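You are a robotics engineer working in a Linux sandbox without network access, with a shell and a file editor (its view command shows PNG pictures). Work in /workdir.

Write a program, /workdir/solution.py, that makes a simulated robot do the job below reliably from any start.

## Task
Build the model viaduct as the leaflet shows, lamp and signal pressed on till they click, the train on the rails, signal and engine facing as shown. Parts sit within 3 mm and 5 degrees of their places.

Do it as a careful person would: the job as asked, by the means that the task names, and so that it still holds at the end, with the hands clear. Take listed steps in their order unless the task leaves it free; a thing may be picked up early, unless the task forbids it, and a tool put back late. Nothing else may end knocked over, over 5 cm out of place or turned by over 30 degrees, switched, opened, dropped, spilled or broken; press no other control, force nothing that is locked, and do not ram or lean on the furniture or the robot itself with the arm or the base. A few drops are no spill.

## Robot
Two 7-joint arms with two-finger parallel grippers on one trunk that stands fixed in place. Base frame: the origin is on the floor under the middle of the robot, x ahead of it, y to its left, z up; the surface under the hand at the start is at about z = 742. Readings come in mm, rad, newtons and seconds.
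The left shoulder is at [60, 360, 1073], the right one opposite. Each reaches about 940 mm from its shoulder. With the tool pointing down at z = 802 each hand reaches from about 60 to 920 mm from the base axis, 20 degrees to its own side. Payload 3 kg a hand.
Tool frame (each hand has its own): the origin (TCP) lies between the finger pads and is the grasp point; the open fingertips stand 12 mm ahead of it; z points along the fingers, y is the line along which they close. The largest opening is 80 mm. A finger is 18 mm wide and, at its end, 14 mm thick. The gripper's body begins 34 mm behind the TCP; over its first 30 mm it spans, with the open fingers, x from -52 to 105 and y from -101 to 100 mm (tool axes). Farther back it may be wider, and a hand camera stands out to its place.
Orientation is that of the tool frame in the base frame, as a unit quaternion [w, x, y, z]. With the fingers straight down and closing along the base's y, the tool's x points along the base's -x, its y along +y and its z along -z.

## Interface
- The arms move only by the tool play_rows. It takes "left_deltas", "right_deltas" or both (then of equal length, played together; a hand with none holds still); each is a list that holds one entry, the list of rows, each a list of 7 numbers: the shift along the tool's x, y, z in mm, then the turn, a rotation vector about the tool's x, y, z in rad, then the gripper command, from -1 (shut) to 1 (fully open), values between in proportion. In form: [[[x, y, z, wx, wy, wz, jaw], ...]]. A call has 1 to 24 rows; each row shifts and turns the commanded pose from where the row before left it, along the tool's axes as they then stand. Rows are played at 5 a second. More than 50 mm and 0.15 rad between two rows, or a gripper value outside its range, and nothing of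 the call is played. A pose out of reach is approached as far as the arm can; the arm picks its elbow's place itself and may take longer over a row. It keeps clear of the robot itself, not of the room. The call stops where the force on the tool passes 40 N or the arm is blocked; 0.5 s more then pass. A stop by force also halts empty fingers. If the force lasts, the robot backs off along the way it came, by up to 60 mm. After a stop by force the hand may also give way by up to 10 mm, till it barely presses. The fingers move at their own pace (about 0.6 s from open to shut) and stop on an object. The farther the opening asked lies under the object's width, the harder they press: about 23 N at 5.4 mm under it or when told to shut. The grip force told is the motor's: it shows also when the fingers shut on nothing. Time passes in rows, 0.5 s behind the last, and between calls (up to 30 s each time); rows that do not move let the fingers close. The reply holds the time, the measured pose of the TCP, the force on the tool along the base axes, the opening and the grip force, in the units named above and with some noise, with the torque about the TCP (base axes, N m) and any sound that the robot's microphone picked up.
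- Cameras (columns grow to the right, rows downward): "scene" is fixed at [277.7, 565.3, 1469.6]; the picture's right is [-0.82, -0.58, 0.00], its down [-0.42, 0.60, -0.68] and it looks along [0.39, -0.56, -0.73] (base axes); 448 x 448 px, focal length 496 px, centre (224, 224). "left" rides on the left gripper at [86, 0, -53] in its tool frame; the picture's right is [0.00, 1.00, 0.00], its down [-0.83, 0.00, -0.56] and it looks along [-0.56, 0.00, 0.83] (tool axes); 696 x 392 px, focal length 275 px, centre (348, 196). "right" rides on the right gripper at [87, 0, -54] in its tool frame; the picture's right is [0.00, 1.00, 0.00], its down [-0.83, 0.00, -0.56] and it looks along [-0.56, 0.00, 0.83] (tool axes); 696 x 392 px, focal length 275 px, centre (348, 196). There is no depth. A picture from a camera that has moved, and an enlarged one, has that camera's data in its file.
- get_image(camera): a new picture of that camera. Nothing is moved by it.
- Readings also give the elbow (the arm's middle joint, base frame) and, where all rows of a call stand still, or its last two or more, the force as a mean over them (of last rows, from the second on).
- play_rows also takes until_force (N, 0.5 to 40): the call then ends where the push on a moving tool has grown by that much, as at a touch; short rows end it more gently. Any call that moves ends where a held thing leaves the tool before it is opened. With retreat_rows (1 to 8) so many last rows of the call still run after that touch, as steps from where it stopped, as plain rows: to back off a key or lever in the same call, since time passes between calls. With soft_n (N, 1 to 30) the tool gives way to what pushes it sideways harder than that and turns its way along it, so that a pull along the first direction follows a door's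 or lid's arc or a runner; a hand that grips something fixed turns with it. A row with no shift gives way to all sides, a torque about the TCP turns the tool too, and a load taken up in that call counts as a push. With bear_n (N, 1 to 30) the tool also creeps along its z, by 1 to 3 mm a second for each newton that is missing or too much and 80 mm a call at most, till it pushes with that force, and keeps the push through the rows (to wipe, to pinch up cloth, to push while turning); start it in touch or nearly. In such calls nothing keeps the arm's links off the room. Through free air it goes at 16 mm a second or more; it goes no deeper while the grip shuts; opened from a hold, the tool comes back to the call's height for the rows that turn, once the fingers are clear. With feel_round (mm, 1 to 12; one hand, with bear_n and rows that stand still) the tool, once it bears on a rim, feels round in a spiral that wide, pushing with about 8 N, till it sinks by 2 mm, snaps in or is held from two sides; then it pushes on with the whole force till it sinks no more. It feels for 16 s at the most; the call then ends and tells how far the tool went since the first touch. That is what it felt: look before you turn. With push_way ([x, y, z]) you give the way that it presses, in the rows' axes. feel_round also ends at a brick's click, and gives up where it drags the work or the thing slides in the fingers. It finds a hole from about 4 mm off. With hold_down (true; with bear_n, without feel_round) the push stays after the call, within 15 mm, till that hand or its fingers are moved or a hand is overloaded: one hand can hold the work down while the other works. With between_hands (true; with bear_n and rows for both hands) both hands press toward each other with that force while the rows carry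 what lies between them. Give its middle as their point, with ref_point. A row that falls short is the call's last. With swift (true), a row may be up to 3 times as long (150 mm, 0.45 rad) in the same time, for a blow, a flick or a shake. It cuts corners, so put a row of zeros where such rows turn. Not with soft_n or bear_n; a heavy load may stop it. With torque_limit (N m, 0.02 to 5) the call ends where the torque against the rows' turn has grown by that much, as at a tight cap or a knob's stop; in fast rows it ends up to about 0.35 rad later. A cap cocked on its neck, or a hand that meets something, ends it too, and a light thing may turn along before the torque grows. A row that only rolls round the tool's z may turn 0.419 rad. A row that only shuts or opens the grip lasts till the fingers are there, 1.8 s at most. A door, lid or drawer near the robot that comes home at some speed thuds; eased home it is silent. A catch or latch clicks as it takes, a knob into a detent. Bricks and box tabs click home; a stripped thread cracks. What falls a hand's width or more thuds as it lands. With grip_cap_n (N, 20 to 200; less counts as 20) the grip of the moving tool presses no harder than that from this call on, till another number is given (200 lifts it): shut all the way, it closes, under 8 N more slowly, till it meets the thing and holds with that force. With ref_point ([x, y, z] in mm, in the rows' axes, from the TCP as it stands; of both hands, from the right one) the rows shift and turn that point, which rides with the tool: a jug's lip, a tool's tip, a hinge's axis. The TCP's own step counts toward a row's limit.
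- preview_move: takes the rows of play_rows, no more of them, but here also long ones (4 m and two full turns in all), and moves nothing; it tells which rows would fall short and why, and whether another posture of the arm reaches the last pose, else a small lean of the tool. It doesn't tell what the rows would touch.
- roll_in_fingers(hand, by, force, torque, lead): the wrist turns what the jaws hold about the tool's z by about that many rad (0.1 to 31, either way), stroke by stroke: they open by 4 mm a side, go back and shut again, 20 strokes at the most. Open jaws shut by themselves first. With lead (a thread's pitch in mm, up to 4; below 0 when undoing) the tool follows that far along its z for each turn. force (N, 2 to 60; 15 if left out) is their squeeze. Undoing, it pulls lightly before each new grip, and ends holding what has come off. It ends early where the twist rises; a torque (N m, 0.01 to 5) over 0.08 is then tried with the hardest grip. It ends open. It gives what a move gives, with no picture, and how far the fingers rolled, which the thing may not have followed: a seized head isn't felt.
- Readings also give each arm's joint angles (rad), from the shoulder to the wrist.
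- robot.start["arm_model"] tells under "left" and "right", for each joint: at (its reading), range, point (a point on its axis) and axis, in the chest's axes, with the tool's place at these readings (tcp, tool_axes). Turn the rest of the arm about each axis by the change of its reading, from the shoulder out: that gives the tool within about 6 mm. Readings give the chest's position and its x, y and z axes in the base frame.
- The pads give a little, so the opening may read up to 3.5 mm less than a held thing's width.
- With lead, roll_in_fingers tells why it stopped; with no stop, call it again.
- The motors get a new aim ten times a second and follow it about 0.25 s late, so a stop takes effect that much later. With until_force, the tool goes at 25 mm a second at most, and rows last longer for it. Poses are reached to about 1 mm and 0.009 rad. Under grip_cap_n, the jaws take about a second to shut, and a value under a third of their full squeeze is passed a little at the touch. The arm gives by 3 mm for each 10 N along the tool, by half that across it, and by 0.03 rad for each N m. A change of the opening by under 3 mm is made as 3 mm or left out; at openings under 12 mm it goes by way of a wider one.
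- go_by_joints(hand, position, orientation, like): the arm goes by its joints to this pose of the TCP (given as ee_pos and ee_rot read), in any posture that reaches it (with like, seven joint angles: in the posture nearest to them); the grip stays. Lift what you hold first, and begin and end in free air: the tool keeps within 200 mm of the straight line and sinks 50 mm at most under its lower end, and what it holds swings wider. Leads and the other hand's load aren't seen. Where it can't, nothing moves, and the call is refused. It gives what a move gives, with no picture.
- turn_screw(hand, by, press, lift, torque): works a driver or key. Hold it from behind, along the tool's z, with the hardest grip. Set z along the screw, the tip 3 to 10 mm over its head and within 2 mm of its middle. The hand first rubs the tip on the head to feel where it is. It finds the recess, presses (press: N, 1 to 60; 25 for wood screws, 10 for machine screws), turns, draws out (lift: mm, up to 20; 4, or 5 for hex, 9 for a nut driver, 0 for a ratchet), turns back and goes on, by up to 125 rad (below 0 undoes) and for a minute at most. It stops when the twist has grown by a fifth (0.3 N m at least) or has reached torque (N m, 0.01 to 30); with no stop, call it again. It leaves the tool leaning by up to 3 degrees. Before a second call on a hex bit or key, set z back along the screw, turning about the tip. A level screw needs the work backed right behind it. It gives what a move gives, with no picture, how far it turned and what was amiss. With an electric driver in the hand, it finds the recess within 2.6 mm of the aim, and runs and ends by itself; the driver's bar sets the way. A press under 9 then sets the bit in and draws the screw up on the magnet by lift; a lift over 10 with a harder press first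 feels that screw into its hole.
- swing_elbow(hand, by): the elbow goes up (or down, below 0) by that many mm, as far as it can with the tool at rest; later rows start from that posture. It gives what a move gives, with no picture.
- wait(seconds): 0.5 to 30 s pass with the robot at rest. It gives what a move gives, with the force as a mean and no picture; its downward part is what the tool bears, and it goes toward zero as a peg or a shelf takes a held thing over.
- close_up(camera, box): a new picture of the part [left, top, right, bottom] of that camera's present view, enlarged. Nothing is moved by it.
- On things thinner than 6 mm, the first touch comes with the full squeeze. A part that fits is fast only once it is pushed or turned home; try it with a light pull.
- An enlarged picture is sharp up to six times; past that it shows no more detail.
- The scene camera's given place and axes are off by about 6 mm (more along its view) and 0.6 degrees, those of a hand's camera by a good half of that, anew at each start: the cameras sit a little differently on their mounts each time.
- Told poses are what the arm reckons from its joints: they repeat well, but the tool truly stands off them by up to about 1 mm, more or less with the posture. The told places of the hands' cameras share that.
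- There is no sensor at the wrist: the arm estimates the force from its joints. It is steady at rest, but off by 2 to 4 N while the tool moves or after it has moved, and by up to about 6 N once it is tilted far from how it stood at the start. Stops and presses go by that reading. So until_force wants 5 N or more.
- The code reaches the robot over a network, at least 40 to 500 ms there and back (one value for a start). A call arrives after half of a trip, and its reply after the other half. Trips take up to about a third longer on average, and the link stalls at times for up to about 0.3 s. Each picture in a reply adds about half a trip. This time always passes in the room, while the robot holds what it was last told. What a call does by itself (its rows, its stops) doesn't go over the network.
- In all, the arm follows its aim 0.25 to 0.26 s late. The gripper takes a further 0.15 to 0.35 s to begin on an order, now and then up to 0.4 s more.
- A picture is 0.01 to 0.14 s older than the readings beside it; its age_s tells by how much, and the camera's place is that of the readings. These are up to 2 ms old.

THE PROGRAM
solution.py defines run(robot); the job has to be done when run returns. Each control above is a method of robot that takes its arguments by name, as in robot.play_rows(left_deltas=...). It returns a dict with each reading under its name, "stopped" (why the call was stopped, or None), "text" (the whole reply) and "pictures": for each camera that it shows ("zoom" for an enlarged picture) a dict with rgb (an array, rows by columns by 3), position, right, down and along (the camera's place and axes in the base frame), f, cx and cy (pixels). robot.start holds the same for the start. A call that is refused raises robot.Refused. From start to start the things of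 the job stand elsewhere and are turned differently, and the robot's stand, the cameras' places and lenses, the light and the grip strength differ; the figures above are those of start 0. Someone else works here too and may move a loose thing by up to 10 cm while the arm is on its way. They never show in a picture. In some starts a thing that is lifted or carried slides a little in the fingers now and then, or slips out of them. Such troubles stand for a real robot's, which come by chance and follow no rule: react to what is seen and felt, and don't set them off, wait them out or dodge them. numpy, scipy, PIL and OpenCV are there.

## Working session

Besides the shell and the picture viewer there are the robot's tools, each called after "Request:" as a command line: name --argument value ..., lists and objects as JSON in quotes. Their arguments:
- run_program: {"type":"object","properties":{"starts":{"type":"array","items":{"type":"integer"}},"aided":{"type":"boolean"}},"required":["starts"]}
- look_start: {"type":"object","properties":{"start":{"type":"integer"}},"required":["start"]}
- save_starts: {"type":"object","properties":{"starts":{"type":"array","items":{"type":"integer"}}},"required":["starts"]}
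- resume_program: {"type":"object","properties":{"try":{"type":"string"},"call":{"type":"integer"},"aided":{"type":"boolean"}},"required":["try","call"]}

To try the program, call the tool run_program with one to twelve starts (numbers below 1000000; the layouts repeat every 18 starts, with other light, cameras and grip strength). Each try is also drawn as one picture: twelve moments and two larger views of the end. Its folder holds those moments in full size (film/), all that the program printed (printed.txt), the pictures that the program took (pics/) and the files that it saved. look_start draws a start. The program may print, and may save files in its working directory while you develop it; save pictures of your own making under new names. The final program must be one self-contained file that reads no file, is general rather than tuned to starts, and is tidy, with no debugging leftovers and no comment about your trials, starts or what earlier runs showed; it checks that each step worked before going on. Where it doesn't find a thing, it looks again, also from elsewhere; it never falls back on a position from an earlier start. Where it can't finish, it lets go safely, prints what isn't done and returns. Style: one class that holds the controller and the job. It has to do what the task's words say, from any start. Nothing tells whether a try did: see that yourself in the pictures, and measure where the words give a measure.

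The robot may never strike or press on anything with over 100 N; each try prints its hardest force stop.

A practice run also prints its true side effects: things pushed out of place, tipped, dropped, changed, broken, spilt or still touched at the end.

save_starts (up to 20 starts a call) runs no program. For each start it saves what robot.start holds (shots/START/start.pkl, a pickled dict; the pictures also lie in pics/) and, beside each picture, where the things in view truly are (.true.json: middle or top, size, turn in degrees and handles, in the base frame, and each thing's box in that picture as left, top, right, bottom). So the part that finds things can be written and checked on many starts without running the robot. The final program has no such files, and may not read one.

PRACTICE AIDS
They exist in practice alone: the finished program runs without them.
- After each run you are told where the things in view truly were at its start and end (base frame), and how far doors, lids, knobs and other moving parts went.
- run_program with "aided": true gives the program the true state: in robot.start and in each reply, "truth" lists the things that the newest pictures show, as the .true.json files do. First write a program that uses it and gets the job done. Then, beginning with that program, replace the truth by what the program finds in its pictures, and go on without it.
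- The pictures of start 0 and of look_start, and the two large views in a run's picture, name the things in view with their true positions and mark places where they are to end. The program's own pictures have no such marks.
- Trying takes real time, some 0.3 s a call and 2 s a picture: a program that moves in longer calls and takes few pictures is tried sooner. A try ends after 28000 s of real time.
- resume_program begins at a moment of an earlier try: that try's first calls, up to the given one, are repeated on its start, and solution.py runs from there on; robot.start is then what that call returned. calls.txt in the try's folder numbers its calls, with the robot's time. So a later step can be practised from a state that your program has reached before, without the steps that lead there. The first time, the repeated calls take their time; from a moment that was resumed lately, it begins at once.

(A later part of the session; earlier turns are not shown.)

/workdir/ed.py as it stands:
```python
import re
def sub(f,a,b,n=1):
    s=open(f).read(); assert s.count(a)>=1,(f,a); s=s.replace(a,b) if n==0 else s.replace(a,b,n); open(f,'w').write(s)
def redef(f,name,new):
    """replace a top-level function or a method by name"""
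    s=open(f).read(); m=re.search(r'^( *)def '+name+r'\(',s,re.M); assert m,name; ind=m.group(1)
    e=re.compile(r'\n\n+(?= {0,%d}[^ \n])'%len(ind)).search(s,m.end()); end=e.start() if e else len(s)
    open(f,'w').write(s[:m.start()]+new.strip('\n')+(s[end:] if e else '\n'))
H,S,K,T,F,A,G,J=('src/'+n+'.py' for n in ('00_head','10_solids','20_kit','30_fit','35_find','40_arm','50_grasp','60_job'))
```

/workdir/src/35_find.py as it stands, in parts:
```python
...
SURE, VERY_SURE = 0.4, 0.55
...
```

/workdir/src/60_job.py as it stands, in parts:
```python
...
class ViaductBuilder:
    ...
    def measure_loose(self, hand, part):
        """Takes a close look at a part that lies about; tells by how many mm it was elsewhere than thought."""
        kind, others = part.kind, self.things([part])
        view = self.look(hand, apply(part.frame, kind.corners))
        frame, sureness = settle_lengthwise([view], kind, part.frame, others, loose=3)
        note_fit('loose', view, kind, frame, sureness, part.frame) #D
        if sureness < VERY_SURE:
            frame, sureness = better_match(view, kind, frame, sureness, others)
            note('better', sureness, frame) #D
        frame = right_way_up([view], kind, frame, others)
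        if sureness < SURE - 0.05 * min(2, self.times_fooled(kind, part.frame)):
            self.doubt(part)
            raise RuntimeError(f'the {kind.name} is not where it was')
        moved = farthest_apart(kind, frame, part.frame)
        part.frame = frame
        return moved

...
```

```bash
cd /workdir; sed -n 481,960p src/60_job.py
```

```text
        """Updates how the held part sits in the fingers, unless the picture hardly shows it."""
        load = self.load[hand]
        kind, thought = load.part.kind, view.tool @ load.offset
        if colour_match([view], kind, thought, self.things())[1] < 0.1:
            return

        def worth(fit):
            frame, sureness = fit
            climb = (frame @ inverse(load.offset))[2, 3] - view.tool[2, 3]
            return sureness - min(0.28, 0.03 * farthest_apart(kind, frame, thought)) - 0.12 * max(0, climb - 1)

        fits = [fit_in_hand(view, kind, view.tool @ pose(side * Y) @ load.offset, self.things(), reach)
                for side in (0, -1, 1) for reach in (0, 2.5, 7)]
        if max(map(worth, fits)) < SURE - 0.05:
            guesses = (view.tool @ pose(slide * Z, turn(Y, swing)) @ load.offset for slide in (0, 9) for swing in range(-75, 76, 15))
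            fits += [fit_in_hand(view, kind, guess, self.things(), 7) for guess in guesses]
        frame, sureness = max(fits, key=worth)
        note_fit('load', view, kind, frame, sureness, thought) #D
        if sureness < 0.4 * SURE:
            raise RuntimeError(f'the {kind.name} has shifted in the fingers')
        load.offset = inverse(view.tool) @ frame

    def measure_model(self, views, slot):
        """Updates the model's pose; gives the slot's pose as told by the parts next to it."""
        members = [(self.base.kind, pose())] + [(other.kind, other.place) for other in self.built() if other is not slot]
        others = self.things([self.base, *(other.part for other in self.built())])
        whole = assembly(members)
        for reaches in ((4,), (12, 4), (30, 10, 4)):
            frame = self.base.frame
            for reach in reaches:
                frame = slide_to_edges(views, whole, frame, others, level_moves(whole, reach), reach)
            frame, support, _ = snap_to_edges(views, whole, frame, others, stiffness_of((3, 3, 1.5), (0.3, 0.3, 2)), spreads=(1.2, 0.6))
            if support > 0.45 + 0.05 * (len(reaches) - 1):
                break
        else:
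            note_fit('model', views[-1], whole, frame, support, self.base.frame) #D
            raise RuntimeError('the model is not where it was')
        self.move_model(frame)
        near = [place[2, 3] + form.high[2] > slot.place[2, 3] - 25 for form, place in members]
        others += [(form, frame @ place) for (form, place), close in zip(members, near) if not close]
        supports = assembly([member for member, close in zip(members, near) if close])
        site, support, _ = snap_to_edges(views, supports, frame, others, stiffness_of((0.7, 0.7, 0.5), (0.3, 0.3, 0.5)), spreads=(0.6, 0.3, 0.2))
        note_fit('site', views[-1], supports, site, support, frame) #D
        return site @ slot.place

    # ------------------------------------------------------------ planning

    def cloud_at_turn(self, slot, part):
        """What will stand about the part when the slot's turn has come."""
        earlier = [other for other in self.slots[:slot.number] if not other.part]
        used = [other for other in self.parts if not other.slot and other.kind is not slot.kind
                and any(other.kind is step.kind for step in earlier)]
        return np.vstack([self.cloud([part, *used]), *(apply(self.base.frame @ step.place, step.kind.skin) for step in earlier)])

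    def free_spots(self, kind, cloud, aside=False):
        """Level spots, on the mat or before it, with much room about them, the best first: in the middle, or aside."""
        near, right, far, left = self.mat
        spots = [np.array([x, y, TABLE_Z - 2 * (x < near)]) for x in np.arange(near - 115, far - 40, 25) for y in range(-330, 331, 30)
                 if (abs(x - near) > kind.radius or kind.radius > 70) and right + 40 < y < left - 70 - kind.radius and 375 < x < 720]
        cloud = cloud[::5]

        def worth(spot):
            room = (np.linalg.norm(cloud[:, :2] - spot[:2], axis=1) - 0.9 * (cloud[:, 2] - TABLE_Z).clip(0, 80)).min()
            return min(room, 50 + kind.radius) - (0.3 if aside else 0.12) * np.hypot(spot[0] - 500, abs(spot[1]) - 250 * aside)

        chosen = []
        for spot in sorted(spots, key=worth, reverse=True):
            if all(np.linalg.norm(spot - other) > (50 if kind.name in POSTS else 90) for other in chosen):
                chosen.append(spot)
        return chosen[:14 if kind.name in POSTS else 6]

    def costs_at(self, kind, frame, grasps, cloud, seating=False):
        return grasp_costs(list(self.arms.values()), kind, frame, grasps, cloud, seating)

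    def take_costs(self, part, grasps, cloud):
        return self.costs_at(part.kind, part.frame, [SimpleNamespace(frame=grasp.taking, opening=grasp.opening) for grasp in grasps], cloud)

    def options(self, part, slot, grasps):
        """What each hand and grasp costs for taking the part, and for seating it either way round in the slot."""
        kind, later = part.kind, self.cloud_at_turn(slot, part)
        twins = kind.symmetry if kind.name != 'lamp' else [pose()]
        unfit = [seating_cost(kind, grasp) for grasp in grasps]
        seat = [1.5 * self.costs_at(kind, self.base.frame @ slot.place @ twin, grasps, later, True) + unfit for twin in twins]
        return SimpleNamespace(part=part, slot=slot, grasps=grasps, twins=twins, seat=np.array(seat), later=later,
                               take=self.take_costs(part, grasps, self.cloud([part])))

    def makeshift_grasps(self, part, slot):
        options = self.options(part, slot, part.kind.pinches())
        return best_for_each_move(part.kind, options.grasps, np.vstack([options.take, *options.seat]))

    def plan(self, options, spot=None, early=False):
        """The best next move of a part toward its slot, by way of the spot if need be; an early move ends at the spot."""
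        part, twins, leave = options.part, options.twins, options.seat.copy()
        unrest = 2 * max(0, self.mishaps[options.slot.number] - 1)
        own = [grasp.cost for grasp in options.grasps] + unrest * self.random.random(len(options.grasps))
        ends = [self.base.frame @ options.slot.place @ twin for twin in twins]
        if spot is not None:
            cloud = np.vstack([self.cloud([part]), options.later]) if early else self.cloud([part])
            stages = stages_at(spot, part.kind, part.frame, cloud)
            between = np.reshape([self.costs_at(part.kind, stage, options.grasps, cloud) for stage in stages], (-1, *options.take.shape))
            for _ in range(4):
                onward = (between + own + leave.min(0)).min((1, 2), keepdims=True)
                leave = np.concatenate([options.seat, between + REGRASP_COST + (onward.clip(0, 99) if early else onward)])
            ends += stages
        leave[:early * len(twins)] = np.inf
        total = leave + options.take + own
        end, hand, grasp = np.unravel_index(total.argmin(), total.shape)
        return SimpleNamespace(cost=total.min(), part=part, slot=options.slot, early=early, hand=HANDS[hand], meeting=None,
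                               grasp=options.grasps[grasp], end=ends[end], twin=twins[end] if end < len(twins) else None)

    def best_plan(self, parts, slot, early=False):
        """The cheapest next move of any of the parts toward the slot, with usual grasps if they will do; or None."""
        cheapest = partial(min, key=lambda plan: plan.cost)
        post = slot.kind.name in POSTS
        best, enough = SimpleNamespace(cost=np.inf), REGRASP_COST * (3.5 if post else 2.2)
        for makeshift in (False, True)[:1 if post else 2]:
            choices = [self.options(part, slot, grasps_of(part.kind, part.frame) + (self.makeshift_grasps(part, slot) if makeshift else []))
                       for part in parts]
            choices = [options for options in choices if np.isfinite(options.take.min())]
            best = cheapest([best, *(self.plan(options, early=early) for options in choices)])
            for options in choices if best.cost > REGRASP_COST + 5 else ():
                for spot in self.free_spots(slot.kind, np.vstack([self.cloud([options.part]), options.later]), early and not post):
                    if not early or post or np.linalg.norm(spot[:2] - options.part.frame[:2, 3]) > 60:
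                        best = cheapest(best, self.plan(options, spot, early))
                    if best.cost < enough:
                        return best
            if best.cost < enough:
                break
        return best if np.isfinite(best.cost) else cheapest(filter(None, map(self.plan_hand_over, parts, repeat(slot))), default=None)

    def plan_hand_over(self, part, slot):
        """A move in which a part that can't be turned upright on the table is passed from one hand to the other."""
        kind, cloud = part.kind, self.cloud([part])
        if part.frame[2, 2] > 0.8 or kind.radius < 70:
            return None
        grasps = kind.pinches()
        own = np.array([grasp.cost for grasp in grasps])
        take = self.costs_at(kind, part.frame, grasps, cloud) + own
        takers = varied(grasps, posture_costs(kind, pose(TABLE_Z * Z), grasps) + own)
        pairs = [(cost + more - 4 * first.frame[:3, 2] @ second.frame[:3, 2], giver, first, second)
                 for giver in (0, 1) for cost, first in varied(grasps, take[giver]) for more, second in takers
                 if np.linalg.norm(first.frame[:3, 3] - second.frame[:3, 3]) > 60 and first.frame[:3, 2] @ second.frame[:3, 2] > -0.993]
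        pairs = (pair for pair in sorted(pairs, key=lambda pair: pair[0]) if hands_apart(*pair[2:], 20))
        stages = [stage for spot in self.free_spots(kind, cloud) for stage in stages_at(spot, kind, part.frame, cloud) if stage[2, 2] > 0.9]
        for cost, giver, first, second in islice(pairs, 100):
            meeting = meeting_pose(self.arms.values(), kind, (first, second)[::1 - 2 * giver], cloud)
            leave = [self.costs_at(kind, stage, [second], cloud)[1 - giver, 0] for stage in stages] if meeting is not None else []
            if np.isfinite(min(leave, default=np.inf)):
                return SimpleNamespace(cost=cost, part=part, slot=slot, early=False, hand=HANDS[giver], grasp=first,
                                       meeting=meeting, second=second, end=stages[np.argmin(leave)], twin=None)
        return None

    def cheapest_take(self, part, cloud):
        grasps = grasps_of(part.kind, part.frame)
        return (self.take_costs(part, grasps, cloud) + [grasp.cost for grasp in grasps]).min()

    def last_slot_for(self, part):
        return [slot for slot in self.slots if slot.kind is part.kind and not slot.part][-1]

    def next_move(self, slot):
        """First any part that the growing model would shut in, else the slot's own part, else one that lies in its way."""
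        for part in self.loose():
            own = self.last_slot_for(part)
            if own.kind is not slot.kind and part.early_moves < 3 and np.linalg.norm(part.frame[:2, 3] - self.base.frame[:2, 3]) < 330:
                later = self.cheapest_take(part, self.cloud_at_turn(own, part))
                if later > 6 and self.cheapest_take(part, self.cloud([part])) < later - 2:
                    plan = self.best_plan([part], own, early=True)
                    if plan:
                        return plan
        parts, goal = self.loose(slot.kind), self.base.frame @ slot.place
        for part in self.loose():
            if gap_between(slot.kind, goal, apply(part.frame, part.kind.skin), 3) < 3:
                plan = self.best_plan([part], slot if part.kind is slot.kind else self.last_slot_for(part), part.kind is not slot.kind)
                if plan:
                    return plan
                self.doubt(part)
                raise RuntimeError(f'the {part.kind.name} is in the way')
        plan = self.best_plan(parts, slot)
        neighbours = sorted((np.linalg.norm(other.frame[:2, 3] - spot) - other.kind.radius, i) for part in parts
                            for spot in (part.frame[:2, 3], (480, 0)) for i, other in enumerate(self.loose()) if other is not part)
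        for distance, i in neighbours:
            if plan is None and distance < 130 and self.loose()[i].early_moves < 3:
                plan = self.best_plan([self.loose()[i]], self.last_slot_for(self.loose()[i]), early=True)
        if plan is None:
            for part in parts:
                self.doubt(part)
            raise RuntimeError(f'there is no way to take the {slot.kind.name} to its place')
        return plan

    # ------------------------------------------------------------ handling

    def take(self, plan):
        """Goes over the part, looks again, and grips it; gives the plan as it then stands."""
        part = plan.part
        for _ in range(4):
            note_plan(plan) #D
            hand, grasp = plan.hand, plan.grasp
            if abs(self.opening[hand] - grasp.opening) > 1:
                self.set_jaws(hand, grasp.opening)
            self.go(hand, shifted(part.frame @ grasp.taking, 50 * way_off(part.frame @ grasp.taking)))
            if self.measure_loose(hand, part) < 5:
                break
            plan = self.best_plan([part], plan.slot, plan.early)
            if plan is None:
                raise RuntimeError(f'the {part.kind.name} cannot be taken where it now lies')
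        else:
            raise RuntimeError(f'the {part.kind.name} does not keep still')
        target = part.frame @ grasp.taking
        self.move(hand, shifted(target, 35 * way_off(target)))
        if not self.feel_toward(hand, target, 7, 5, slack=2):
            raise RuntimeError(f'the fingers met something on their way to the {part.kind.name}')
        self.load[hand] = self.grip(hand, part, grasp, target)
        part.frame = None
        return plan

    def grip(self, hand, part, grasp, target):
        """Shuts the fingers at a grasp's pose; gives the load that they then hold."""
        self.set_jaws(hand, 0)
        if abs(self.gap(hand) + 1 - grasp.width) > 3.5:
            self.phantoms.append((part.kind, apply(target @ inverse(grasp.taking), part.kind.centre)))
            raise RuntimeError(f'the fingers missed the {part.kind.name}')
        off_centre = twist_between(pose(), inverse(self.tool(hand)) @ target) * (1, 0, 1, 0, 1, 0)
        return SimpleNamespace(part=part, width=grasp.width, opening=grasp.opening,
                               offset=twisted(inverse(grasp.frame), off_centre, np.zeros(3)))

    def look_at_load(self, hand, around=()):
        """Measures the held part; gives the picture, in which that part now counts as blocking the view."""
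        load = self.load[hand]
        view = self.look(hand, np.vstack([apply(self.tool(hand) @ load.offset, load.part.kind.corners), *around]))
        self.measure_load(hand, view)
        view.blockers.append((load.part.kind, view.tool @ load.offset))
        return view

    def release(self, hand):
        self.set_jaws(hand, self.load[hand].opening)
        load = self.load.pop(hand)
        load.part.frame = self.tool(hand) @ load.offset
        self.back_off(hand)

    def set_down(self, hand, frame):
        """Leaves the held part on the table."""
        load = self.load[hand]
        self.go(hand, shifted(frame @ inverse(load.offset), 25 * Z))
        self.look_at_load(hand)
        target = frame @ inverse(load.offset)
        if angle_between(target, self.aim[hand]) > 12:
            raise RuntimeError(f'the {load.part.kind.name} has swung round in the fingers')
        self.move(hand, shifted(target, 9 * Z))
        self.feel_toward(hand, shifted(target, -7 * Z), 5, 1.5, slack=10)
        wide = min(80, load.opening + 24)
        if crowding(target, wide, self.cloud()) < 2 and height_over_table(fingers(wide), target) > 2:
            load.opening = wide
        self.release(hand)
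        load.part.frame = shifted(load.part.frame, (frame[2, 3] - load.part.frame[2, 3]) * Z)

    def hand_over(self, plan):
        """Passes the held part to the other hand."""
        giver, taker = plan.hand, other_hand(plan.hand)
        load = self.load[giver]
        self.go(giver, plan.meeting @ inverse(load.offset))
        self.look_at_load(giver)
        target = self.tool(giver) @ load.offset @ plan.second.frame
        self.set_jaws(taker, plan.second.opening)
        self.travel(taker, target @ pose(-60 * Z))
        self.move(taker, target)
        taken = self.grip(taker, load.part, plan.second, target)
        self.set_jaws(giver, load.opening)
        self.load = {taker: taken}
        self.play(giver, line(self.aim[giver], self.aim[giver] @ pose(-60 * Z), 10))

    def line_up(self, hand, slot, twin, views, height):
        """Brings the held part to a height just over its slot; gives the poses of the part and the tool that seat it."""
        load = self.load[hand]
        goal = self.base.frame @ slot.place @ twin
        for leeway in (2.5, 2.5, 3.2, 4):
            target = shifted(goal @ inverse(load.offset), height * Z)
            if angle_between(target, self.aim[hand]) > 6:
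                self.rise(hand, 20)
                self.go(hand, shifted(target, 12 * Z))
            self.move(hand, shifted(target, max(0, self.aim[hand][2, 3] - target[2, 3] - 8) * Z), target)
            view = self.look_at_load(hand, [apply(goal, slot.kind.corners) + spread for spread in 25 * np.r_[[X, Y, -X, -Y, -Z]]])
            held = view.tool @ load.offset
            goal = self.measure_model([*views, view], slot) @ twin
            if slot.kind.name == 'lamp':
                goal = upright_like(goal, held)
            miss = apply(shifted(goal, height * Z), slot.kind.corners) - apply(held, slot.kind.corners)
            note('miss', np.abs(miss).max(0)) #D
            if np.linalg.norm(miss * (1, 1, 0.5), axis=1).max() < leeway:
                return goal, goal @ inverse(held) @ self.aim[hand]
        raise RuntimeError(f'the {slot.kind.name} will not line up')

    def land(self, hand, target, height):
        """Lowers the held part from a height at which it is clear of the model; gives how high it comes to rest."""
        if self.aim[hand][2, 3] < target[2, 3] + height - 5:
            self.rise(hand, target[2, 3] + height - self.aim[hand][2, 3])
        self.move(hand, shifted(target, (height - 1.5) * Z))
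        self.feel_toward(hand, shifted(target, -2.5 * Z), 7, 1.5, slack=3)
        note('landed', self.tool(hand)[2, 3] - target[2, 3]) #D
        return self.tool(hand)[2, 3] - target[2, 3]

    def seat(self, hand, slot, target, height):
        """Lowers the held part into its slot; tells whether it went in.

        One that lands high may be on its pocket's rim, a long one with just one end: it is tried a little to the sides.
        """
        if slot.kind.name in POSTS:
            self.move(hand, shifted(target, (height - 1.5) * Z))
            return self.press_on(hand, target)
        first = self.land(hand, target, height)
        if first < (0.5 if slot.kind.radius > 70 else 2):
            return True
        for side in (X, -X) if first < 2 else (X, -X, Y, -Y):
            if self.land(hand, shifted(target, 2.2 * self.base.frame[:3, :3] @ side), height) < min(2, first - 0.6):
                return True
        return first < 2 and self.land(hand, target, height) < 2

    def outlooks(self, hand, slot, over):
        """Poses near the one over a slot from which the held part doesn't hide it; a parapet's end needs a step back."""
        sides = [side * 55 * over[:3, 1] for side in (1, -1)]
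        sides.sort(key=lambda side: np.linalg.norm((over[:3, 3] + side)[:2] - (60, 360 * SIDE[hand])))
        steps = (50, 30, 0) if slot.kind.name == 'parapet' else (0,)
        return [shifted(over, side + step * unit(over[:3, 0] * (1, 1, 0))) for step in steps for side in sides]

    def build_in(self, hand, slot, twin):
        """Carries the held part to its slot, seats it and lets go."""
        load, cloud = self.load[hand], self.cloud()
        goal = self.base.frame @ slot.place @ twin
        height = next((rise for rise in range(11, 60, 2) if gap_between(slot.kind, shifted(goal, rise * Z), cloud, 4) >= 4), 60)
        over = shifted(goal @ inverse(load.offset), (height + 18) * Z)
        self.go(hand, next((tool for tool in self.outlooks(hand, slot, over) if self.way_to(hand, tool, 10)), over))
        views = [self.look_at_load(hand, [apply(goal, 1.5 * slot.kind.corners) - 40 * Z])]
        self.go(hand, shifted(self.measure_model(views, slot) @ twin @ inverse(load.offset), (height + 12) * Z))
        for _ in range(3):
            goal, target = self.line_up(hand, slot, twin, views, height)
            if self.seat(hand, slot, target, height):
                load.part.pressed = slot.kind.name in POSTS
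                self.release(hand)
                return self.check_built_in(hand, slot, load.part, goal)
            self.rise(hand, height)
        raise RuntimeError(f'the {slot.kind.name} does not go in')

    def press_on(self, hand, target):
        """Presses a post that has found its stud harder and harder; tells whether it clicked home.

        The studs stand outside the deck's supports, so the push is kept leaning toward the model's middle.
        """
        self.clicked = False
        if not self.feel_toward(hand, shifted(target, -3 * Z), 6, 1.2, slack=8.5):
            return False
        inward = -self.base.frame[:3, 1]
        touch, start, lean = self.tool(hand)[:3, 3], self.aim[hand], np.zeros(3)
        for depth in range(4, 30, 3):
            if self.clicked or np.linalg.norm(self.reading[hand + '_force']) > 33:
                break
            lean += 0.7 * (touch + 0.4 * inward - self.tool(hand)[:3, 3]) * (1, 1, 0) + 0.4 * inward
            lean *= min(1, 0.4 * depth / np.linalg.norm(lean))
            self.feel_toward(hand, shifted(start, lean - depth * Z), 25, 1.2)
            note('press', depth, lean, (self.tool(hand)[:3, 3] - touch) @ self.base.frame[:3, :3]) #D
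        self.play(hand, line(self.aim[hand], at_height(start, self.tool(hand)[2, 3] - 0.5), 4))
        note('pressed', self.clicked, self.tool(hand)[2, 3] - target[2, 3]) #D
        return self.clicked

    def check_built_in(self, hand, slot, part, goal):
        view = self.look(hand, apply(goal, 1.6 * slot.kind.corners - 0.6 * slot.kind.centre))
        if self.seated([view], part, slot, goal) < VERY_SURE:
            self.lose(part)
            raise RuntimeError(f'the {slot.kind.name} does not sit right')
        self.enter(part, slot)

    # ------------------------------------------------------------ the job

    def advance(self, slot):
        """Moves a part into the slot, or a stage nearer to it."""
        goal = self.base.frame @ slot.place
        for part in self.loose(slot.kind):
            if sits_at(part.kind, part.frame, goal) and part.pressed == (part.kind.name in POSTS):
                return self.enter(part, slot)
            if part.pressed and np.linalg.norm(part.frame[:3, 3] - goal[:3, 3]) < 6:
                raise RuntimeError(f'the {part.kind.name} has clicked on askew')
        self.inspected = False
        plan = self.take(self.next_move(slot))
        plan.part.early_moves += plan.early
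        self.rise(plan.hand, 25)
        if plan.meeting is not None:
            self.hand_over(plan)
            self.set_down(other_hand(plan.hand), plan.end)
        elif plan.twin is None:
            self.set_down(plan.hand, plan.end)
        else:
            self.build_in(plan.hand, slot, plan.twin)

    def inspect(self):
        """Looks the model over from both ends."""
        for end in (-70, 70):
            point = apply(self.base.frame, (end, 0, 125))
            hand = 'left' if point[1] > self.base.frame[1, 3] else 'right'
            self.review(self.views_from(hand, [(point, heading, 25, 210) for heading in (-35, 35)], 1.9))
        self.inspected = True

    def put_away(self, hand):
        """Gets rid of the held part on a free spot: lying as it can rest if possible, else just as it hangs."""
        load = self.load[hand]
        kind, cloud, jaws = load.part.kind, self.cloud(), fingers(load.opening)
        grasp, spots = SimpleNamespace(frame=inverse(load.offset), opening=load.opening), self.free_spots(kind, cloud)
        stages = [stage for spot in spots for stage in stages_at(spot, kind, self.tool(hand) @ load.offset, cloud)]
        costs = [grasp_costs([self.arms[hand]], kind, stage, [grasp], cloud)[0, 0] for stage in stages]
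        targets = [stages[i] @ grasp.frame for i in np.argsort(costs)[:12] if np.isfinite(costs[i])]
        for spot, heading in product(spots, (0, 45, -45, 90, -90)):
            tool = pose(spot, turn(Z, heading) @ turn(Y, 180))
            targets.append(shifted(tool, -min(height_over_table(kind, tool @ load.offset), height_over_table(jaws, tool)) * Z))
        target = next((target for target in targets if self.way_to(hand, shifted(target, 12 * Z))), targets[0])
        self.go(hand, shifted(target, 45 * Z))
        spare = min(height_over_table(form, target) for form in (HAND_BODY, jaws))
        self.feel_toward(hand, shifted(target, -min(spare, 20) * Z), 6, 3)
        self.release(hand)
        self.lose(load.part)

    def withdraw(self):
        """Frees the hands from whatever they touch or hold."""
        for hand in HANDS:
            if hand not in self.load and self.opening[hand] == 0:
                self.set_jaws(hand, min(80, self.gap(hand) + 9))
            if hand in self.load:
                self.rise(hand, 25)
                self.put_away(hand)
            elif self.aim[hand][2, 3] < TABLE_Z + 200:
                self.back_off(hand)

    def recover(self, spot, swing):
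        """Clears up after a mishap at a spot, and looks how things stand now."""
        self.withdraw()
        if all(part.last_seen is None for part in self.lost()):
            self.look_around(spot, swing)

    def build(self):
        """Works on the first empty slot till there is none; after a mishap it clears up and looks again first."""
        spot = None
        for _ in range(90):
            number = next((slot.number for slot in self.slots if not slot.part), len(self.slots))
            swing = 25 * self.mishaps[number] - 25
            try:
                note_state(self) if spot is None else 0 #D
                if spot is not None:
                    self.recover(spot, swing)
                    spot = None
                elif number in (len(self.slots) - len(TRAIN), len(self.slots)) and not self.inspected:
                    self.inspect()
                elif number == len(self.slots):
                    return
                elif any(part.kind is self.slots[number].kind or part.last_seen is not None for part in self.lost()):
                    self.look_for_lost(swing)
                else:
                    self.advance(self.slots[number])
            except (RuntimeError, self.robot.Refused) as mishap:
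                note('MISHAP', mishap) #D
                self.mishaps[number] += 1
                spot = min((self.tool(hand)[:3, 3] for hand in HANDS), key=lambda position: position[2])
                if self.mishaps[number] > 7:
                    raise
        raise RuntimeError('the work gets no further')

    def run(self):
        try:
            self.survey()
            self.build()
        except (RuntimeError, self.robot.Refused) as mishap:
            missing = ', '.join(slot.kind.name for slot in self.slots if not slot.part)
            print(f'Gave up: {mishap}. Not built in: {missing or "nothing, but the last check is not done"}.')
        for step in (self.withdraw, self.withdraw, *(partial(self.park, hand) for hand in HANDS)):
            try:
                step()
            except (RuntimeError, self.robot.Refused) as mishap:
                print(f'Could not clear the hands away: {mishap}.')


def run(robot):
    ViaductBuilder(robot).run()
```

```bash
cd /workdir; cp -r src src_031b; cat > e74.py <<'EOF'
from ed import *
sub(J,"        if sureness < VERY_SURE:\n            frame, sureness = better_match","        if sureness < VERY_SURE + 0.2:\n            frame, sureness = better_match")
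EOF
python e74.py; python build.py; awk 'length>130{print FILENAME": "FNR": "length}' src/*.py | wc -l; cat debug.py | head -80
```

```text
2470 lines
39
# ---- dev only
import pickle, time, traceback, resource
_SELF = [None]
_LOG = open('log.txt', 'w', buffering=1); _REC = []; _T0 = time.time(); _N = [0, 0]
np.set_printoptions(legacy='1.25', suppress=True, precision=1, linewidth=200)
def _f(x):
    if isinstance(x, np.ndarray) and x.shape == (4, 4):
        return f'<{x[0,3]:.1f},{x[1,3]:.1f},{x[2,3]:.1f} yaw{np.degrees(np.arctan2(x[1,0],x[0,0])):.1f} tilt{np.degrees(np.arccos(np.clip(x[2,2],-1,1))):.1f}>'
    if isinstance(x, (float, np.floating)): return f'{x:.2f}'
    return str(x)
def note(*a): print(f'[{time.time()-_T0:.0f}s c{_N[1]}]', *map(_f, a), file=_LOG)
def note_play(self, hand, rows, options):
    r = self.reading; t = self.tool(hand); extra = [l for l in r['text'].split('\n') if l.strip() and 'joints allow' not in l and not l.startswith(('left_', 'right_', 'time', 'chest', 'truth')) and 'stops so far' not in l]
    note(' play', hand[0], len(rows), options or '', f"t={r['time']:.0f}", t[:3, 3], 'err', t[:3, 3] - self.aim[hand][:3, 3], angle_between(t, self.aim[hand]), 'F', r[hand + '_force'], 'gap', self.gap(hand), 'el', int(r[hand + '_elbow'][2]), (r['stopped'] or '')[:70], ' | '.join(l for l in extra if l not in (r['stopped'] or ''))[:300])
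def note_view(self, hand, view, picture, gap):
    view.number = _N[0]; _N[0] += 1; _SELF[0] = self
    _REC.append(dict(what='view', n=view.number, call=_N[1], hand=hand, jpg=cv2.imencode('.png', picture['rgb'])[1], f=view.f, cx=picture['cx'], cy=picture['cy'], camera=view.camera, raw=np.allclose(self.mount_error[hand], np.eye(4)), tool=view.tool, gap=gap, truth=_TRUTH[0]))
def note_fit(what, view, form, frame, sure, prior):
    name = getattr(form, 'name', 'asm'); d = apply(frame, form.centre) - apply(prior, form.centre)
    note(what, f'v{view.number}', name, float(sure), frame, 'd', d, np.degrees(rotation_between(prior, frame)))
    _REC.append(dict(what=what, n=view.number, name=name, members=[(m.name, p) for m, p in form.members], frame=frame, prior=prior, sure=sure, blockers=[(b.name, p) for b, p in view.blockers[1:]]))
def note_world(self):
    note('world', self.mat, [p.kind.name for p in self.parts if p.frame is None])
    _REC.append(dict(what='world', mat=self.mat, fixtures=self.fixtures, base=self.base.frame, parts=[(p.kind.name, p.frame) for p in self.parts]))
def note_plan(p):
    t = p.part.frame @ p.grasp.frame; e = p.end @ p.grasp.frame
    lean = lambda t: round(float(np.degrees(np.arccos(np.clip(-t[2, 2], -1, 1)))))
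    note('PLAN', p.part.kind.name, p.hand, 'cost', p.cost, 'w', p.grasp.width, 'lean', lean(t), lean(e), 'from', p.part.frame, 'to', 'slot' if p.twin is not None else p.end)
def note_state(self):
    start = {k: v for k, v in self.robot.start.items() if k not in ('pictures', 'truth')}
    start['pictures'] = {c: {**p, 'rgb': p['rgb'].shape} for c, p in self.robot.start['pictures'].items()}
    st = {k: getattr(self, k) for k in ('aim', 'opening', 'mount', 'mount_error', 'parked', 'mat', 'fixtures')}
    st.update(start=start, base=self.base.frame, parts=[(p.frame, p.slot and p.slot.number, p.last_seen, p.early_moves, p.pressed) for p in self.parts], reading={k: v for k, v in self.reading.items() if k not in ('pictures', 'truth')})
    _REC.append(dict(what='state', call=_N[1], blob=pickle.dumps(st))); note('state', resource.getrusage(resource.RUSAGE_SELF).ru_maxrss // 1024)
def _restore(robot):
    import base64, zlib
    st = pickle.loads(zlib.decompress(base64.b64decode(_STATE[1]))); _N[1] = _STATE[0]
    robot.start = st.pop('start')
    for p in robot.start['pictures'].values(): p['rgb'] = np.zeros(p['rgb'], np.uint8)
    self = ViaductBuilder(robot); self.base.frame = st.pop('base')
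    for p, (frame, slot, seen, early, *more) in zip(self.parts, st.pop('parts')):
        p.frame, p.last_seen, p.early_moves = frame, seen, early; p.pressed = bool(more and more[0])
        if slot is not None: p.slot = self.slots[slot]; p.slot.part = p
    vars(self).update(st); self.survey = lambda: None
    self.run()
_STATE = None
_TRUTH = [None]
class _Robot:
    def __init__(s, r): s._r = r; s.start = r.start; s.Refused = r.Refused
    def __getattr__(s, name):
        def call(**k):
            _N[1] += 1; out = getattr(s._r, name)(**k); _TRUTH[0] = out.get('truth'); return out
        return call
_run = run
def run(robot):
    try: (_restore if _STATE else _run)(_Robot(robot))
    except Exception:
        note(traceback.format_exc()); print('CRASH', traceback.format_exc()[-300:])
    finally:
        for r in _REC:
            if r.get('raw'): r['camera'] = r['camera'] @ _SELF[0].mount_error[r['hand']]
        note('rss', resource.getrusage(resource.RUSAGE_SELF).ru_maxrss // 1024, 'cpu', time.process_time())
        pickle.dump(_REC, open('rec.pkl', 'wb'))
```

Request:
run_program --starts '[37,46,51,52,54,55]'

```text
start 37: the program ran to its end; ended at 1142 s after 494 calls; force stops 0; side effects: none; picture: runs/032_start37/film.png
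truly, at the start (base frame, mm): scenic river base middle [620.0, -83.0, 750.0], turned -87.0 degrees; tall brick abutment middle [733.0, 180.0, 789.0], turned -156.0 degrees; brick pier middle [729.0, 275.0, 771.0], turned 61.0 degrees; long brick parapet middle [565.0, -341.0, 751.0], turned -89.0 degrees; tall brick abutment middle [660.0, 207.0, 789.0], turned -148.0 degrees; brick pier middle [624.0, 104.0, 771.0], turned 24.0 degrees; long brick parapet middle [629.0, -335.0, 751.0], turned -85.0 degrees; brick arch middle [473.0, 259.0, 761.0], turned -29.0 degrees; brick arch middle [488.0, 166.0, 762.0], turned 42.0 degrees; brick arch middle [587.0, 210.0, 762.0], turned -86.0 degrees; viaduct deck middle [463.0, -63.0, 752.0], turned -68.0 degrees; railway track middle [514.0, -324.0, 748.0], turned -85.0 degrees; model steam engine middle [710.0, -389.0, 762.0], turned -140.0 degrees; model coal wagon middle [688.0, -317.0, 756.0], turned -170.0 degrees; model lineside hut middle [734.0, 35.0, 757.0], turned -25.0 degrees; model lamp post middle [781.0, -419.0, 748.0], turned -71.0 degrees
truly, at the end (base frame, mm): scenic river base middle [620.0, -83.0, 750.0], turned -87.0 degrees; tall brick abutment middle [627.0, -189.0, 799.0], turned -87.0 degrees; brick pier middle [618.0, -48.0, 781.0], turned -86.0 degrees; long brick parapet middle [642.0, -83.0, 860.0], turned 93.0 degrees; tall brick abutment middle [614.0, 23.0, 799.0], turned 93.0 degrees; brick pier middle [622.0, -118.0, 781.0], turned 94.0 degrees; long brick parapet middle [599.0, -85.0, 860.0], turned -86.0 degrees; brick arch middle [620.0, -83.0, 826.0], turned -87.0 degrees; brick arch middle [616.0, -13.0, 826.0], turned -86.0 degrees; brick arch middle [624.0, -153.0, 826.0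], turned -87.0 degrees; viaduct deck middle [621.0, -84.0, 852.0], turned -87.0 degrees; railway track middle [621.0, -84.0, 858.0], turned -87.0 degrees; model steam engine middle [623.0, -119.0, 881.0], turned -86.0 degrees; model coal wagon middle [619.0, -48.0, 875.0], turned 94.0 degrees; model lineside hut middle [572.0, -16.0, 767.0], turned 94.0 degrees; model lamp post middle [636.0, 20.0, 881.0], turned 93.0 degrees

start 46: the program ran to its end; ended at 1135 s after 508 calls; force stops 0; side effects: none; picture: runs/032_start46/film.png
truly, at the start (base frame, mm): scenic river base middle [787.0, -58.0, 750.0], turned 83.0 degrees; tall brick abutment middle [913.0, 294.0, 788.0], turned -153.0 degrees; brick pier middle [842.0, 252.0, 771.0], turned 14.0 degrees; long brick parapet middle [673.0, -385.0, 751.0], turned 93.0 degrees; tall brick abutment middle [789.0, 137.0, 789.0], turned 111.0 degrees; brick pier middle [753.0, 207.0, 771.0], turned -23.0 degrees; long brick parapet middle [700.0, -330.0, 751.0], turned -90.0 degrees; brick arch middle [560.0, 204.0, 761.0], turned 179.0 degrees; brick arch middle [705.0, 138.0, 762.0], turned -166.0 degrees; brick arch middle [741.0, 281.0, 762.0], turned 159.0 degrees; viaduct deck middle [632.0, -50.0, 753.0], turned -85.0 degrees; railway track middle [617.0, -327.0, 748.0], turned -87.0 degrees; model steam engine middle [829.0, -344.0, 762.0], turned 115.0 degrees; model coal wagon middle [760.0, -324.0, 756.0], turned 123.0 degrees; model lineside hut middle [659.0, 230.0, 757.0], turned 93.0 degrees; model lamp post middle [796.0, -260.0, 748.0], turned 90.0 degrees
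truly, at the end (base frame, mm): scenic river base middle [787.0, -58.0, 750.0], turned 83.0 degrees; tall brick abutment middle [774.0, -163.0, 799.0], turned -97.0 degrees; brick pier middle [791.0, -23.0, 781.0], turned -97.0 degrees; long brick parapet middle [809.0, -61.0, 860.0], turned 83.0 degrees; tall brick abutment middle [799.0, 47.0, 799.0], turned 83.0 degrees; brick pier middle [783.0, -93.0, 781.0], turned -97.0 degrees; long brick parapet middle [766.0, -56.0, 860.0], turned -97.0 degrees; brick arch middle [779.0, -128.0, 826.0], turned 83.0 degrees; brick arch middle [795.0, 11.0, 826.0], turned -97.0 degrees; brick arch middle [787.0, -58.0, 826.0], turned -97.0 degrees; viaduct deck middle [788.0, -58.0, 852.0], turned 83.0 degrees; railway track middle [788.0, -59.0, 858.0], turned -97.0 degrees; model steam engine middle [793.0, -24.0, 881.0], turned 84.0 degrees; model coal wagon middle [784.0, -95.0, 875.0], turned 83.0 degrees; model lineside hut middle [822.0, -133.0, 767.0], turned -97.0 degrees; model lamp post middle [754.0, -158.0, 881.0], turned -97.0 degrees

start 51: the program ran to its end; ended at 965 s after 314 calls; force stops 0; side effects: none; picture: runs/032_start51/film.png
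truly, at the start (base frame, mm): scenic river base middle [693.0, -65.0, 750.0], turned -90.0 degrees; tall brick abutment middle [766.0, 249.0, 789.0], turned -46.0 degrees; brick pier middle [603.0, 250.0, 771.0], turned -146.0 degrees; long brick parapet middle [619.0, -302.0, 751.0], turned -88.0 degrees; tall brick abutment middle [504.0, 273.0, 788.0], turned 13.0 degrees; brick pier middle [636.0, 150.0, 771.0], turned 160.0 degrees; long brick parapet middle [650.0, -330.0, 751.0], turned -90.0 degrees; brick arch middle [708.0, 120.0, 762.0], turned 176.0 degrees; brick arch middle [566.0, 137.0, 762.0], turned -98.0 degrees; brick arch middle [685.0, 233.0, 762.0], turned -99.0 degrees; viaduct deck middle [540.0, -42.0, 753.0], turned -109.0 degrees; railway track middle [550.0, -331.0, 748.0], turned -105.0 degrees; model steam engine middle [808.0, -354.0, 762.0], turned 58.0 degrees; model coal wagon middle [732.0, -293.0, 756.0], turned -26.0 degrees; model lineside hut middle [795.0, -3.0, 757.0], turned 177.0 degrees; model lamp post middle [702.0, -354.0, 748.0], turned 83.0 degrees
truly, at the end (base frame, mm): scenic river base middle [693.0, -64.0, 750.0], turned -90.0 degrees; tall brick abutment middle [693.0, 41.0, 799.0], turned 90.0 degrees; brick pier middle [693.0, -99.0, 781.0], turned -90.0 degrees; long brick parapet middle [619.0, -302.0, 751.0], turned -88.0 degrees; tall brick abutment middle [693.0, -171.0, 799.0], turned -90.0 degrees; brick pier middle [693.0, -30.0, 781.0], turned -90.0 degrees; long brick parapet middle [650.0, -330.0, 751.0], turned -90.0 degrees; brick arch middle [430.0, -331.0, 760.0], turned 89.0 degrees; brick arch middle [455.0, 181.0, 760.0], turned -180.0 degrees; brick arch middle [685.0, 233.0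, 762.0], turned -99.0 degrees; viaduct deck middle [402.0, -29.0, 751.0], turned -90.0 degrees; railway track middle [550.0, -331.0, 748.0], turned -105.0 degrees; model steam engine middle [808.0, -354.0, 762.0], turned 58.0 degrees; model coal wagon middle [732.0, -293.0, 756.0], turned -26.0 degrees; model lineside hut middle [683.0, -2.0, 768.0], turned 80.0 degrees; model lamp post middle [702.0, -354.0, 748.0], turned 83.0 degrees
Gave up: there is no way to take the hut to its place. Not built in: hut, arch, arch, arch, deck, track, parapet, parapet, lamp, signal, wagon, engine.

start 52: the program ran to its end; ended at 1768 s after 717 calls; force stops 2, the hardest at 40 N; side effects: none; picture: runs/032_start52/film.png
truly, at the start (base frame, mm): scenic river base middle [628.0, -70.0, 750.0], turned -92.0 degrees; tall brick abutment middle [746.0, 246.0, 789.0], turned 117.0 degrees; brick pier middle [681.0, 148.0, 771.0], turned 162.0 degrees; long brick parapet middle [558.0, -337.0, 751.0], turned -83.0 degrees; tall brick abutment middle [611.0, 112.0, 789.0], turned 19.0 degrees; brick pier middle [604.0, 277.0, 771.0], turned -77.0 degrees; long brick parapet middle [689.0, -268.0, 751.0], turned -179.0 degrees; brick arch middle [497.0, 291.0, 762.0], turned 21.0 degrees; brick arch middle [479.0, 139.0, 761.0], turned 6.0 degrees; brick arch middle [603.0, 196.0, 762.0], turned -117.0 degrees; viaduct deck middle [513.0, -65.0, 753.0], turned -90.0 degrees; railway track middle [503.0, -325.0, 748.0], turned -91.0 degrees; model steam engine middle [742.0, -114.0, 762.0], turned -58.0 degrees; model coal wagon middle [703.0, -401.0, 756.0], turned 107.0 degrees; model lineside hut middle [745.0, 182.0, 757.0], turned -104.0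 degrees; model lamp post middle [747.0, -41.0, 748.0], turned 75.0 degrees
truly, at the end (base frame, mm): scenic river base middle [628.0, -70.0, 750.0], turned -92.0 degrees; tall brick abutment middle [631.0, 36.0, 799.0], turned 88.0 degrees; brick pier middle [627.0, -105.0, 781.0], turned -91.0 degrees; long brick parapet middle [607.0, -69.0, 860.0], turned -92.0 degrees; tall brick abutment middle [625.0, -176.0, 799.0], turned -91.0 degrees; brick pier middle [629.0, -35.0, 781.0], turned -92.0 degrees; long brick parapet middle [650.0, -71.0, 860.0], turned 88.0 degrees; brick arch middle [630.0, 1.0, 826.0], turned 88.0 degrees; brick arch middle [628.0, -70.0, 826.0], turned -91.0 degrees; brick arch middle [626.0, -139.0, 826.0], turned 89.0 degrees; viaduct deck middle [628.0, -70.0, 852.0], turned -92.0 degrees; railway track middle [628.0, -70.0, 858.0], turned -92.0 degrees; model steam engine middle [627.0, -105.0, 881.0], turned -92.0 degrees; model coal wagon middle [629.0, -33.0, 875.0], turned -91.0 degrees; model lineside hut middle [586.0, 1.0, 767.0], turned -91.0 degrees; model lamp post middle [653.0, 32.0, 881.0], turned 116.0 degrees

start 54: the program ran to its end; ended at 2798 s after 840 calls; force stops 0; side effects: none; picture: runs/032_start54/film.png
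truly, at the start (base frame, mm): scenic river base middle [643.0, -15.0, 750.0], turned -90.0 degrees; tall brick abutment middle [797.0, 299.0, 789.0], turned 100.0 degrees; brick pier middle [609.0, 278.0, 771.0], turned -57.0 degrees; long brick parapet middle [586.0, -254.0, 751.0], turned -73.0 degrees; tall brick abutment middle [744.0, 169.0, 789.0], turned 107.0 degrees; brick pier middle [754.0, 53.0, 771.0], turned -85.0 degrees; long brick parapet middle [750.0, -282.0, 751.0], turned -3.0 degrees; brick arch middle [463.0, 289.0, 762.0], turned 89.0 degrees; brick arch middle [462.0, 199.0, 761.0], turned 165.0 degrees; brick arch middle [663.0, 199.0, 762.0], turned 60.0 degrees; viaduct deck middle [528.0, -16.0, 753.0], turned -95.0 degrees; railway track middle [486.0, -277.0, 748.0], turned -108.0 degrees; model steam engine middle [751.0, -131.0, 762.0], turned -152.0 degrees; model coal wagon middle [741.0, -65.0, 756.0], turned -110.0 degrees; model lineside hut middle [585.0, 182.0, 757.0], turned 4.0 degrees; model lamp post middle [708.0, -238.0, 748.0], turned 172.0 degrees
truly, at the end (base frame, mm): scenic river base middle [643.0, -15.0, 750.0], turned -90.0 degrees; tall brick abutment middle [643.0, -121.0, 799.0], turned -90.0 degrees; brick pier middle [643.0, 19.0, 781.0], turned -90.0 degrees; long brick parapet middle [575.0, -257.0, 746.0], turned -73.0 degrees; tall brick abutment middle [643.0, 91.0, 799.0], turned 90.0 degrees; brick pier middle [643.0, -50.0, 781.0], turned 90.0 degrees; long brick parapet middle [665.0, -16.0, 860.0], turned 90.0 degrees; brick arch middle [644.0, -16.0, 826.0], turned 90.0 degrees; brick arch middle [644.0, 54.0, 826.0], turned -90.0 degrees; brick arch middle [644.0, -85.0, 826.0], turned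 90.0 degrees; viaduct deck middle [644.0, -16.0, 852.0], turned -90.0 degrees; railway track middle [644.0, -16.0, 858.0], turned -90.0 degrees; model steam engine middle [751.0, -131.0, 762.0], turned -152.0 degrees; model coal wagon middle [503.0, 241.0, 756.0], turned 0.0 degrees; model lineside hut middle [599.0, 55.0, 767.0], turned 89.0 degrees; model lamp post middle [431.0, 0.0, 764.0], turned -120.0 degrees
Gave up: the parapet does not keep still. Not built in: parapet, lamp, signal, wagon, engine.

start 55: the program ran to its end; ended at 1230 s after 524 calls; force stops 0; side effects: none; picture: runs/032_start55/film.png
truly, at the start (base frame, mm): scenic river base middle [620.0, -82.0, 750.0], turned -86.0 degrees; tall brick abutment middle [733.0, 180.0, 789.0], turned -156.0 degrees; brick pier middle [729.0, 275.0, 771.0], turned 61.0 degrees; long brick parapet middle [565.0, -341.0, 751.0], turned -89.0 degrees; tall brick abutment middle [659.0, 207.0, 789.0], turned -148.0 degrees; brick pier middle [624.0, 104.0, 771.0], turned 24.0 degrees; long brick parapet middle [629.0, -335.0, 751.0], turned -85.0 degrees; brick arch middle [473.0, 259.0, 761.0], turned -29.0 degrees; brick arch middle [488.0, 166.0, 762.0], turned 42.0 degrees; brick arch middle [587.0, 210.0, 762.0], turned -86.0 degrees; viaduct deck middle [463.0, -63.0, 752.0], turned -68.0 degrees; railway track middle [514.0, -323.0, 748.0], turned -85.0 degrees; model steam engine middle [710.0, -389.0, 762.0], turned -139.0 degrees; model coal wagon middle [688.0, -317.0, 756.0], turned -170.0 degrees; model lineside hut middle [734.0, 35.0, 757.0], turned -25.0 degrees; model lamp post middle [781.0, -419.0, 748.0], turned -71.0 degrees
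truly, at the end (base frame, mm): scenic river base middle [620.0, -82.0, 750.0], turned -86.0 degrees; tall brick abutment middle [627.0, -188.0, 799.0], turned -86.0 degrees; brick pier middle [619.0, -47.0, 781.0], turned -87.0 degrees; long brick parapet middle [642.0, -82.0, 860.0], turned 94.0 degrees; tall brick abutment middle [614.0, 23.0, 799.0], turned 93.0 degrees; brick pier middle [623.0, -118.0, 781.0], turned 93.0 degrees; long brick parapet middle [600.0, -85.0, 860.0], turned 94.0 degrees; brick arch middle [620.0, -83.0, 826.0], turned 93.0 degrees; brick arch middle [616.0, -13.0, 826.0], turned -87.0 degrees; brick arch middle [625.0, -152.0, 826.0], turned -86.0 degrees; viaduct deck middle [621.0, -83.0, 852.0], turned -86.0 degrees; railway track middle [621.0, -83.0, 858.0], turned -86.0 degrees; model steam engine middle [623.0, -118.0, 881.0], turned -87.0 degrees; model coal wagon middle [619.0, -46.0, 875.0], turned 94.0 degrees; model lineside hut middle [572.0, -16.0, 767.0], turned 94.0 degrees; model lamp post middle [636.0, 21.0, 881.0], turned -87.0 degrees
```

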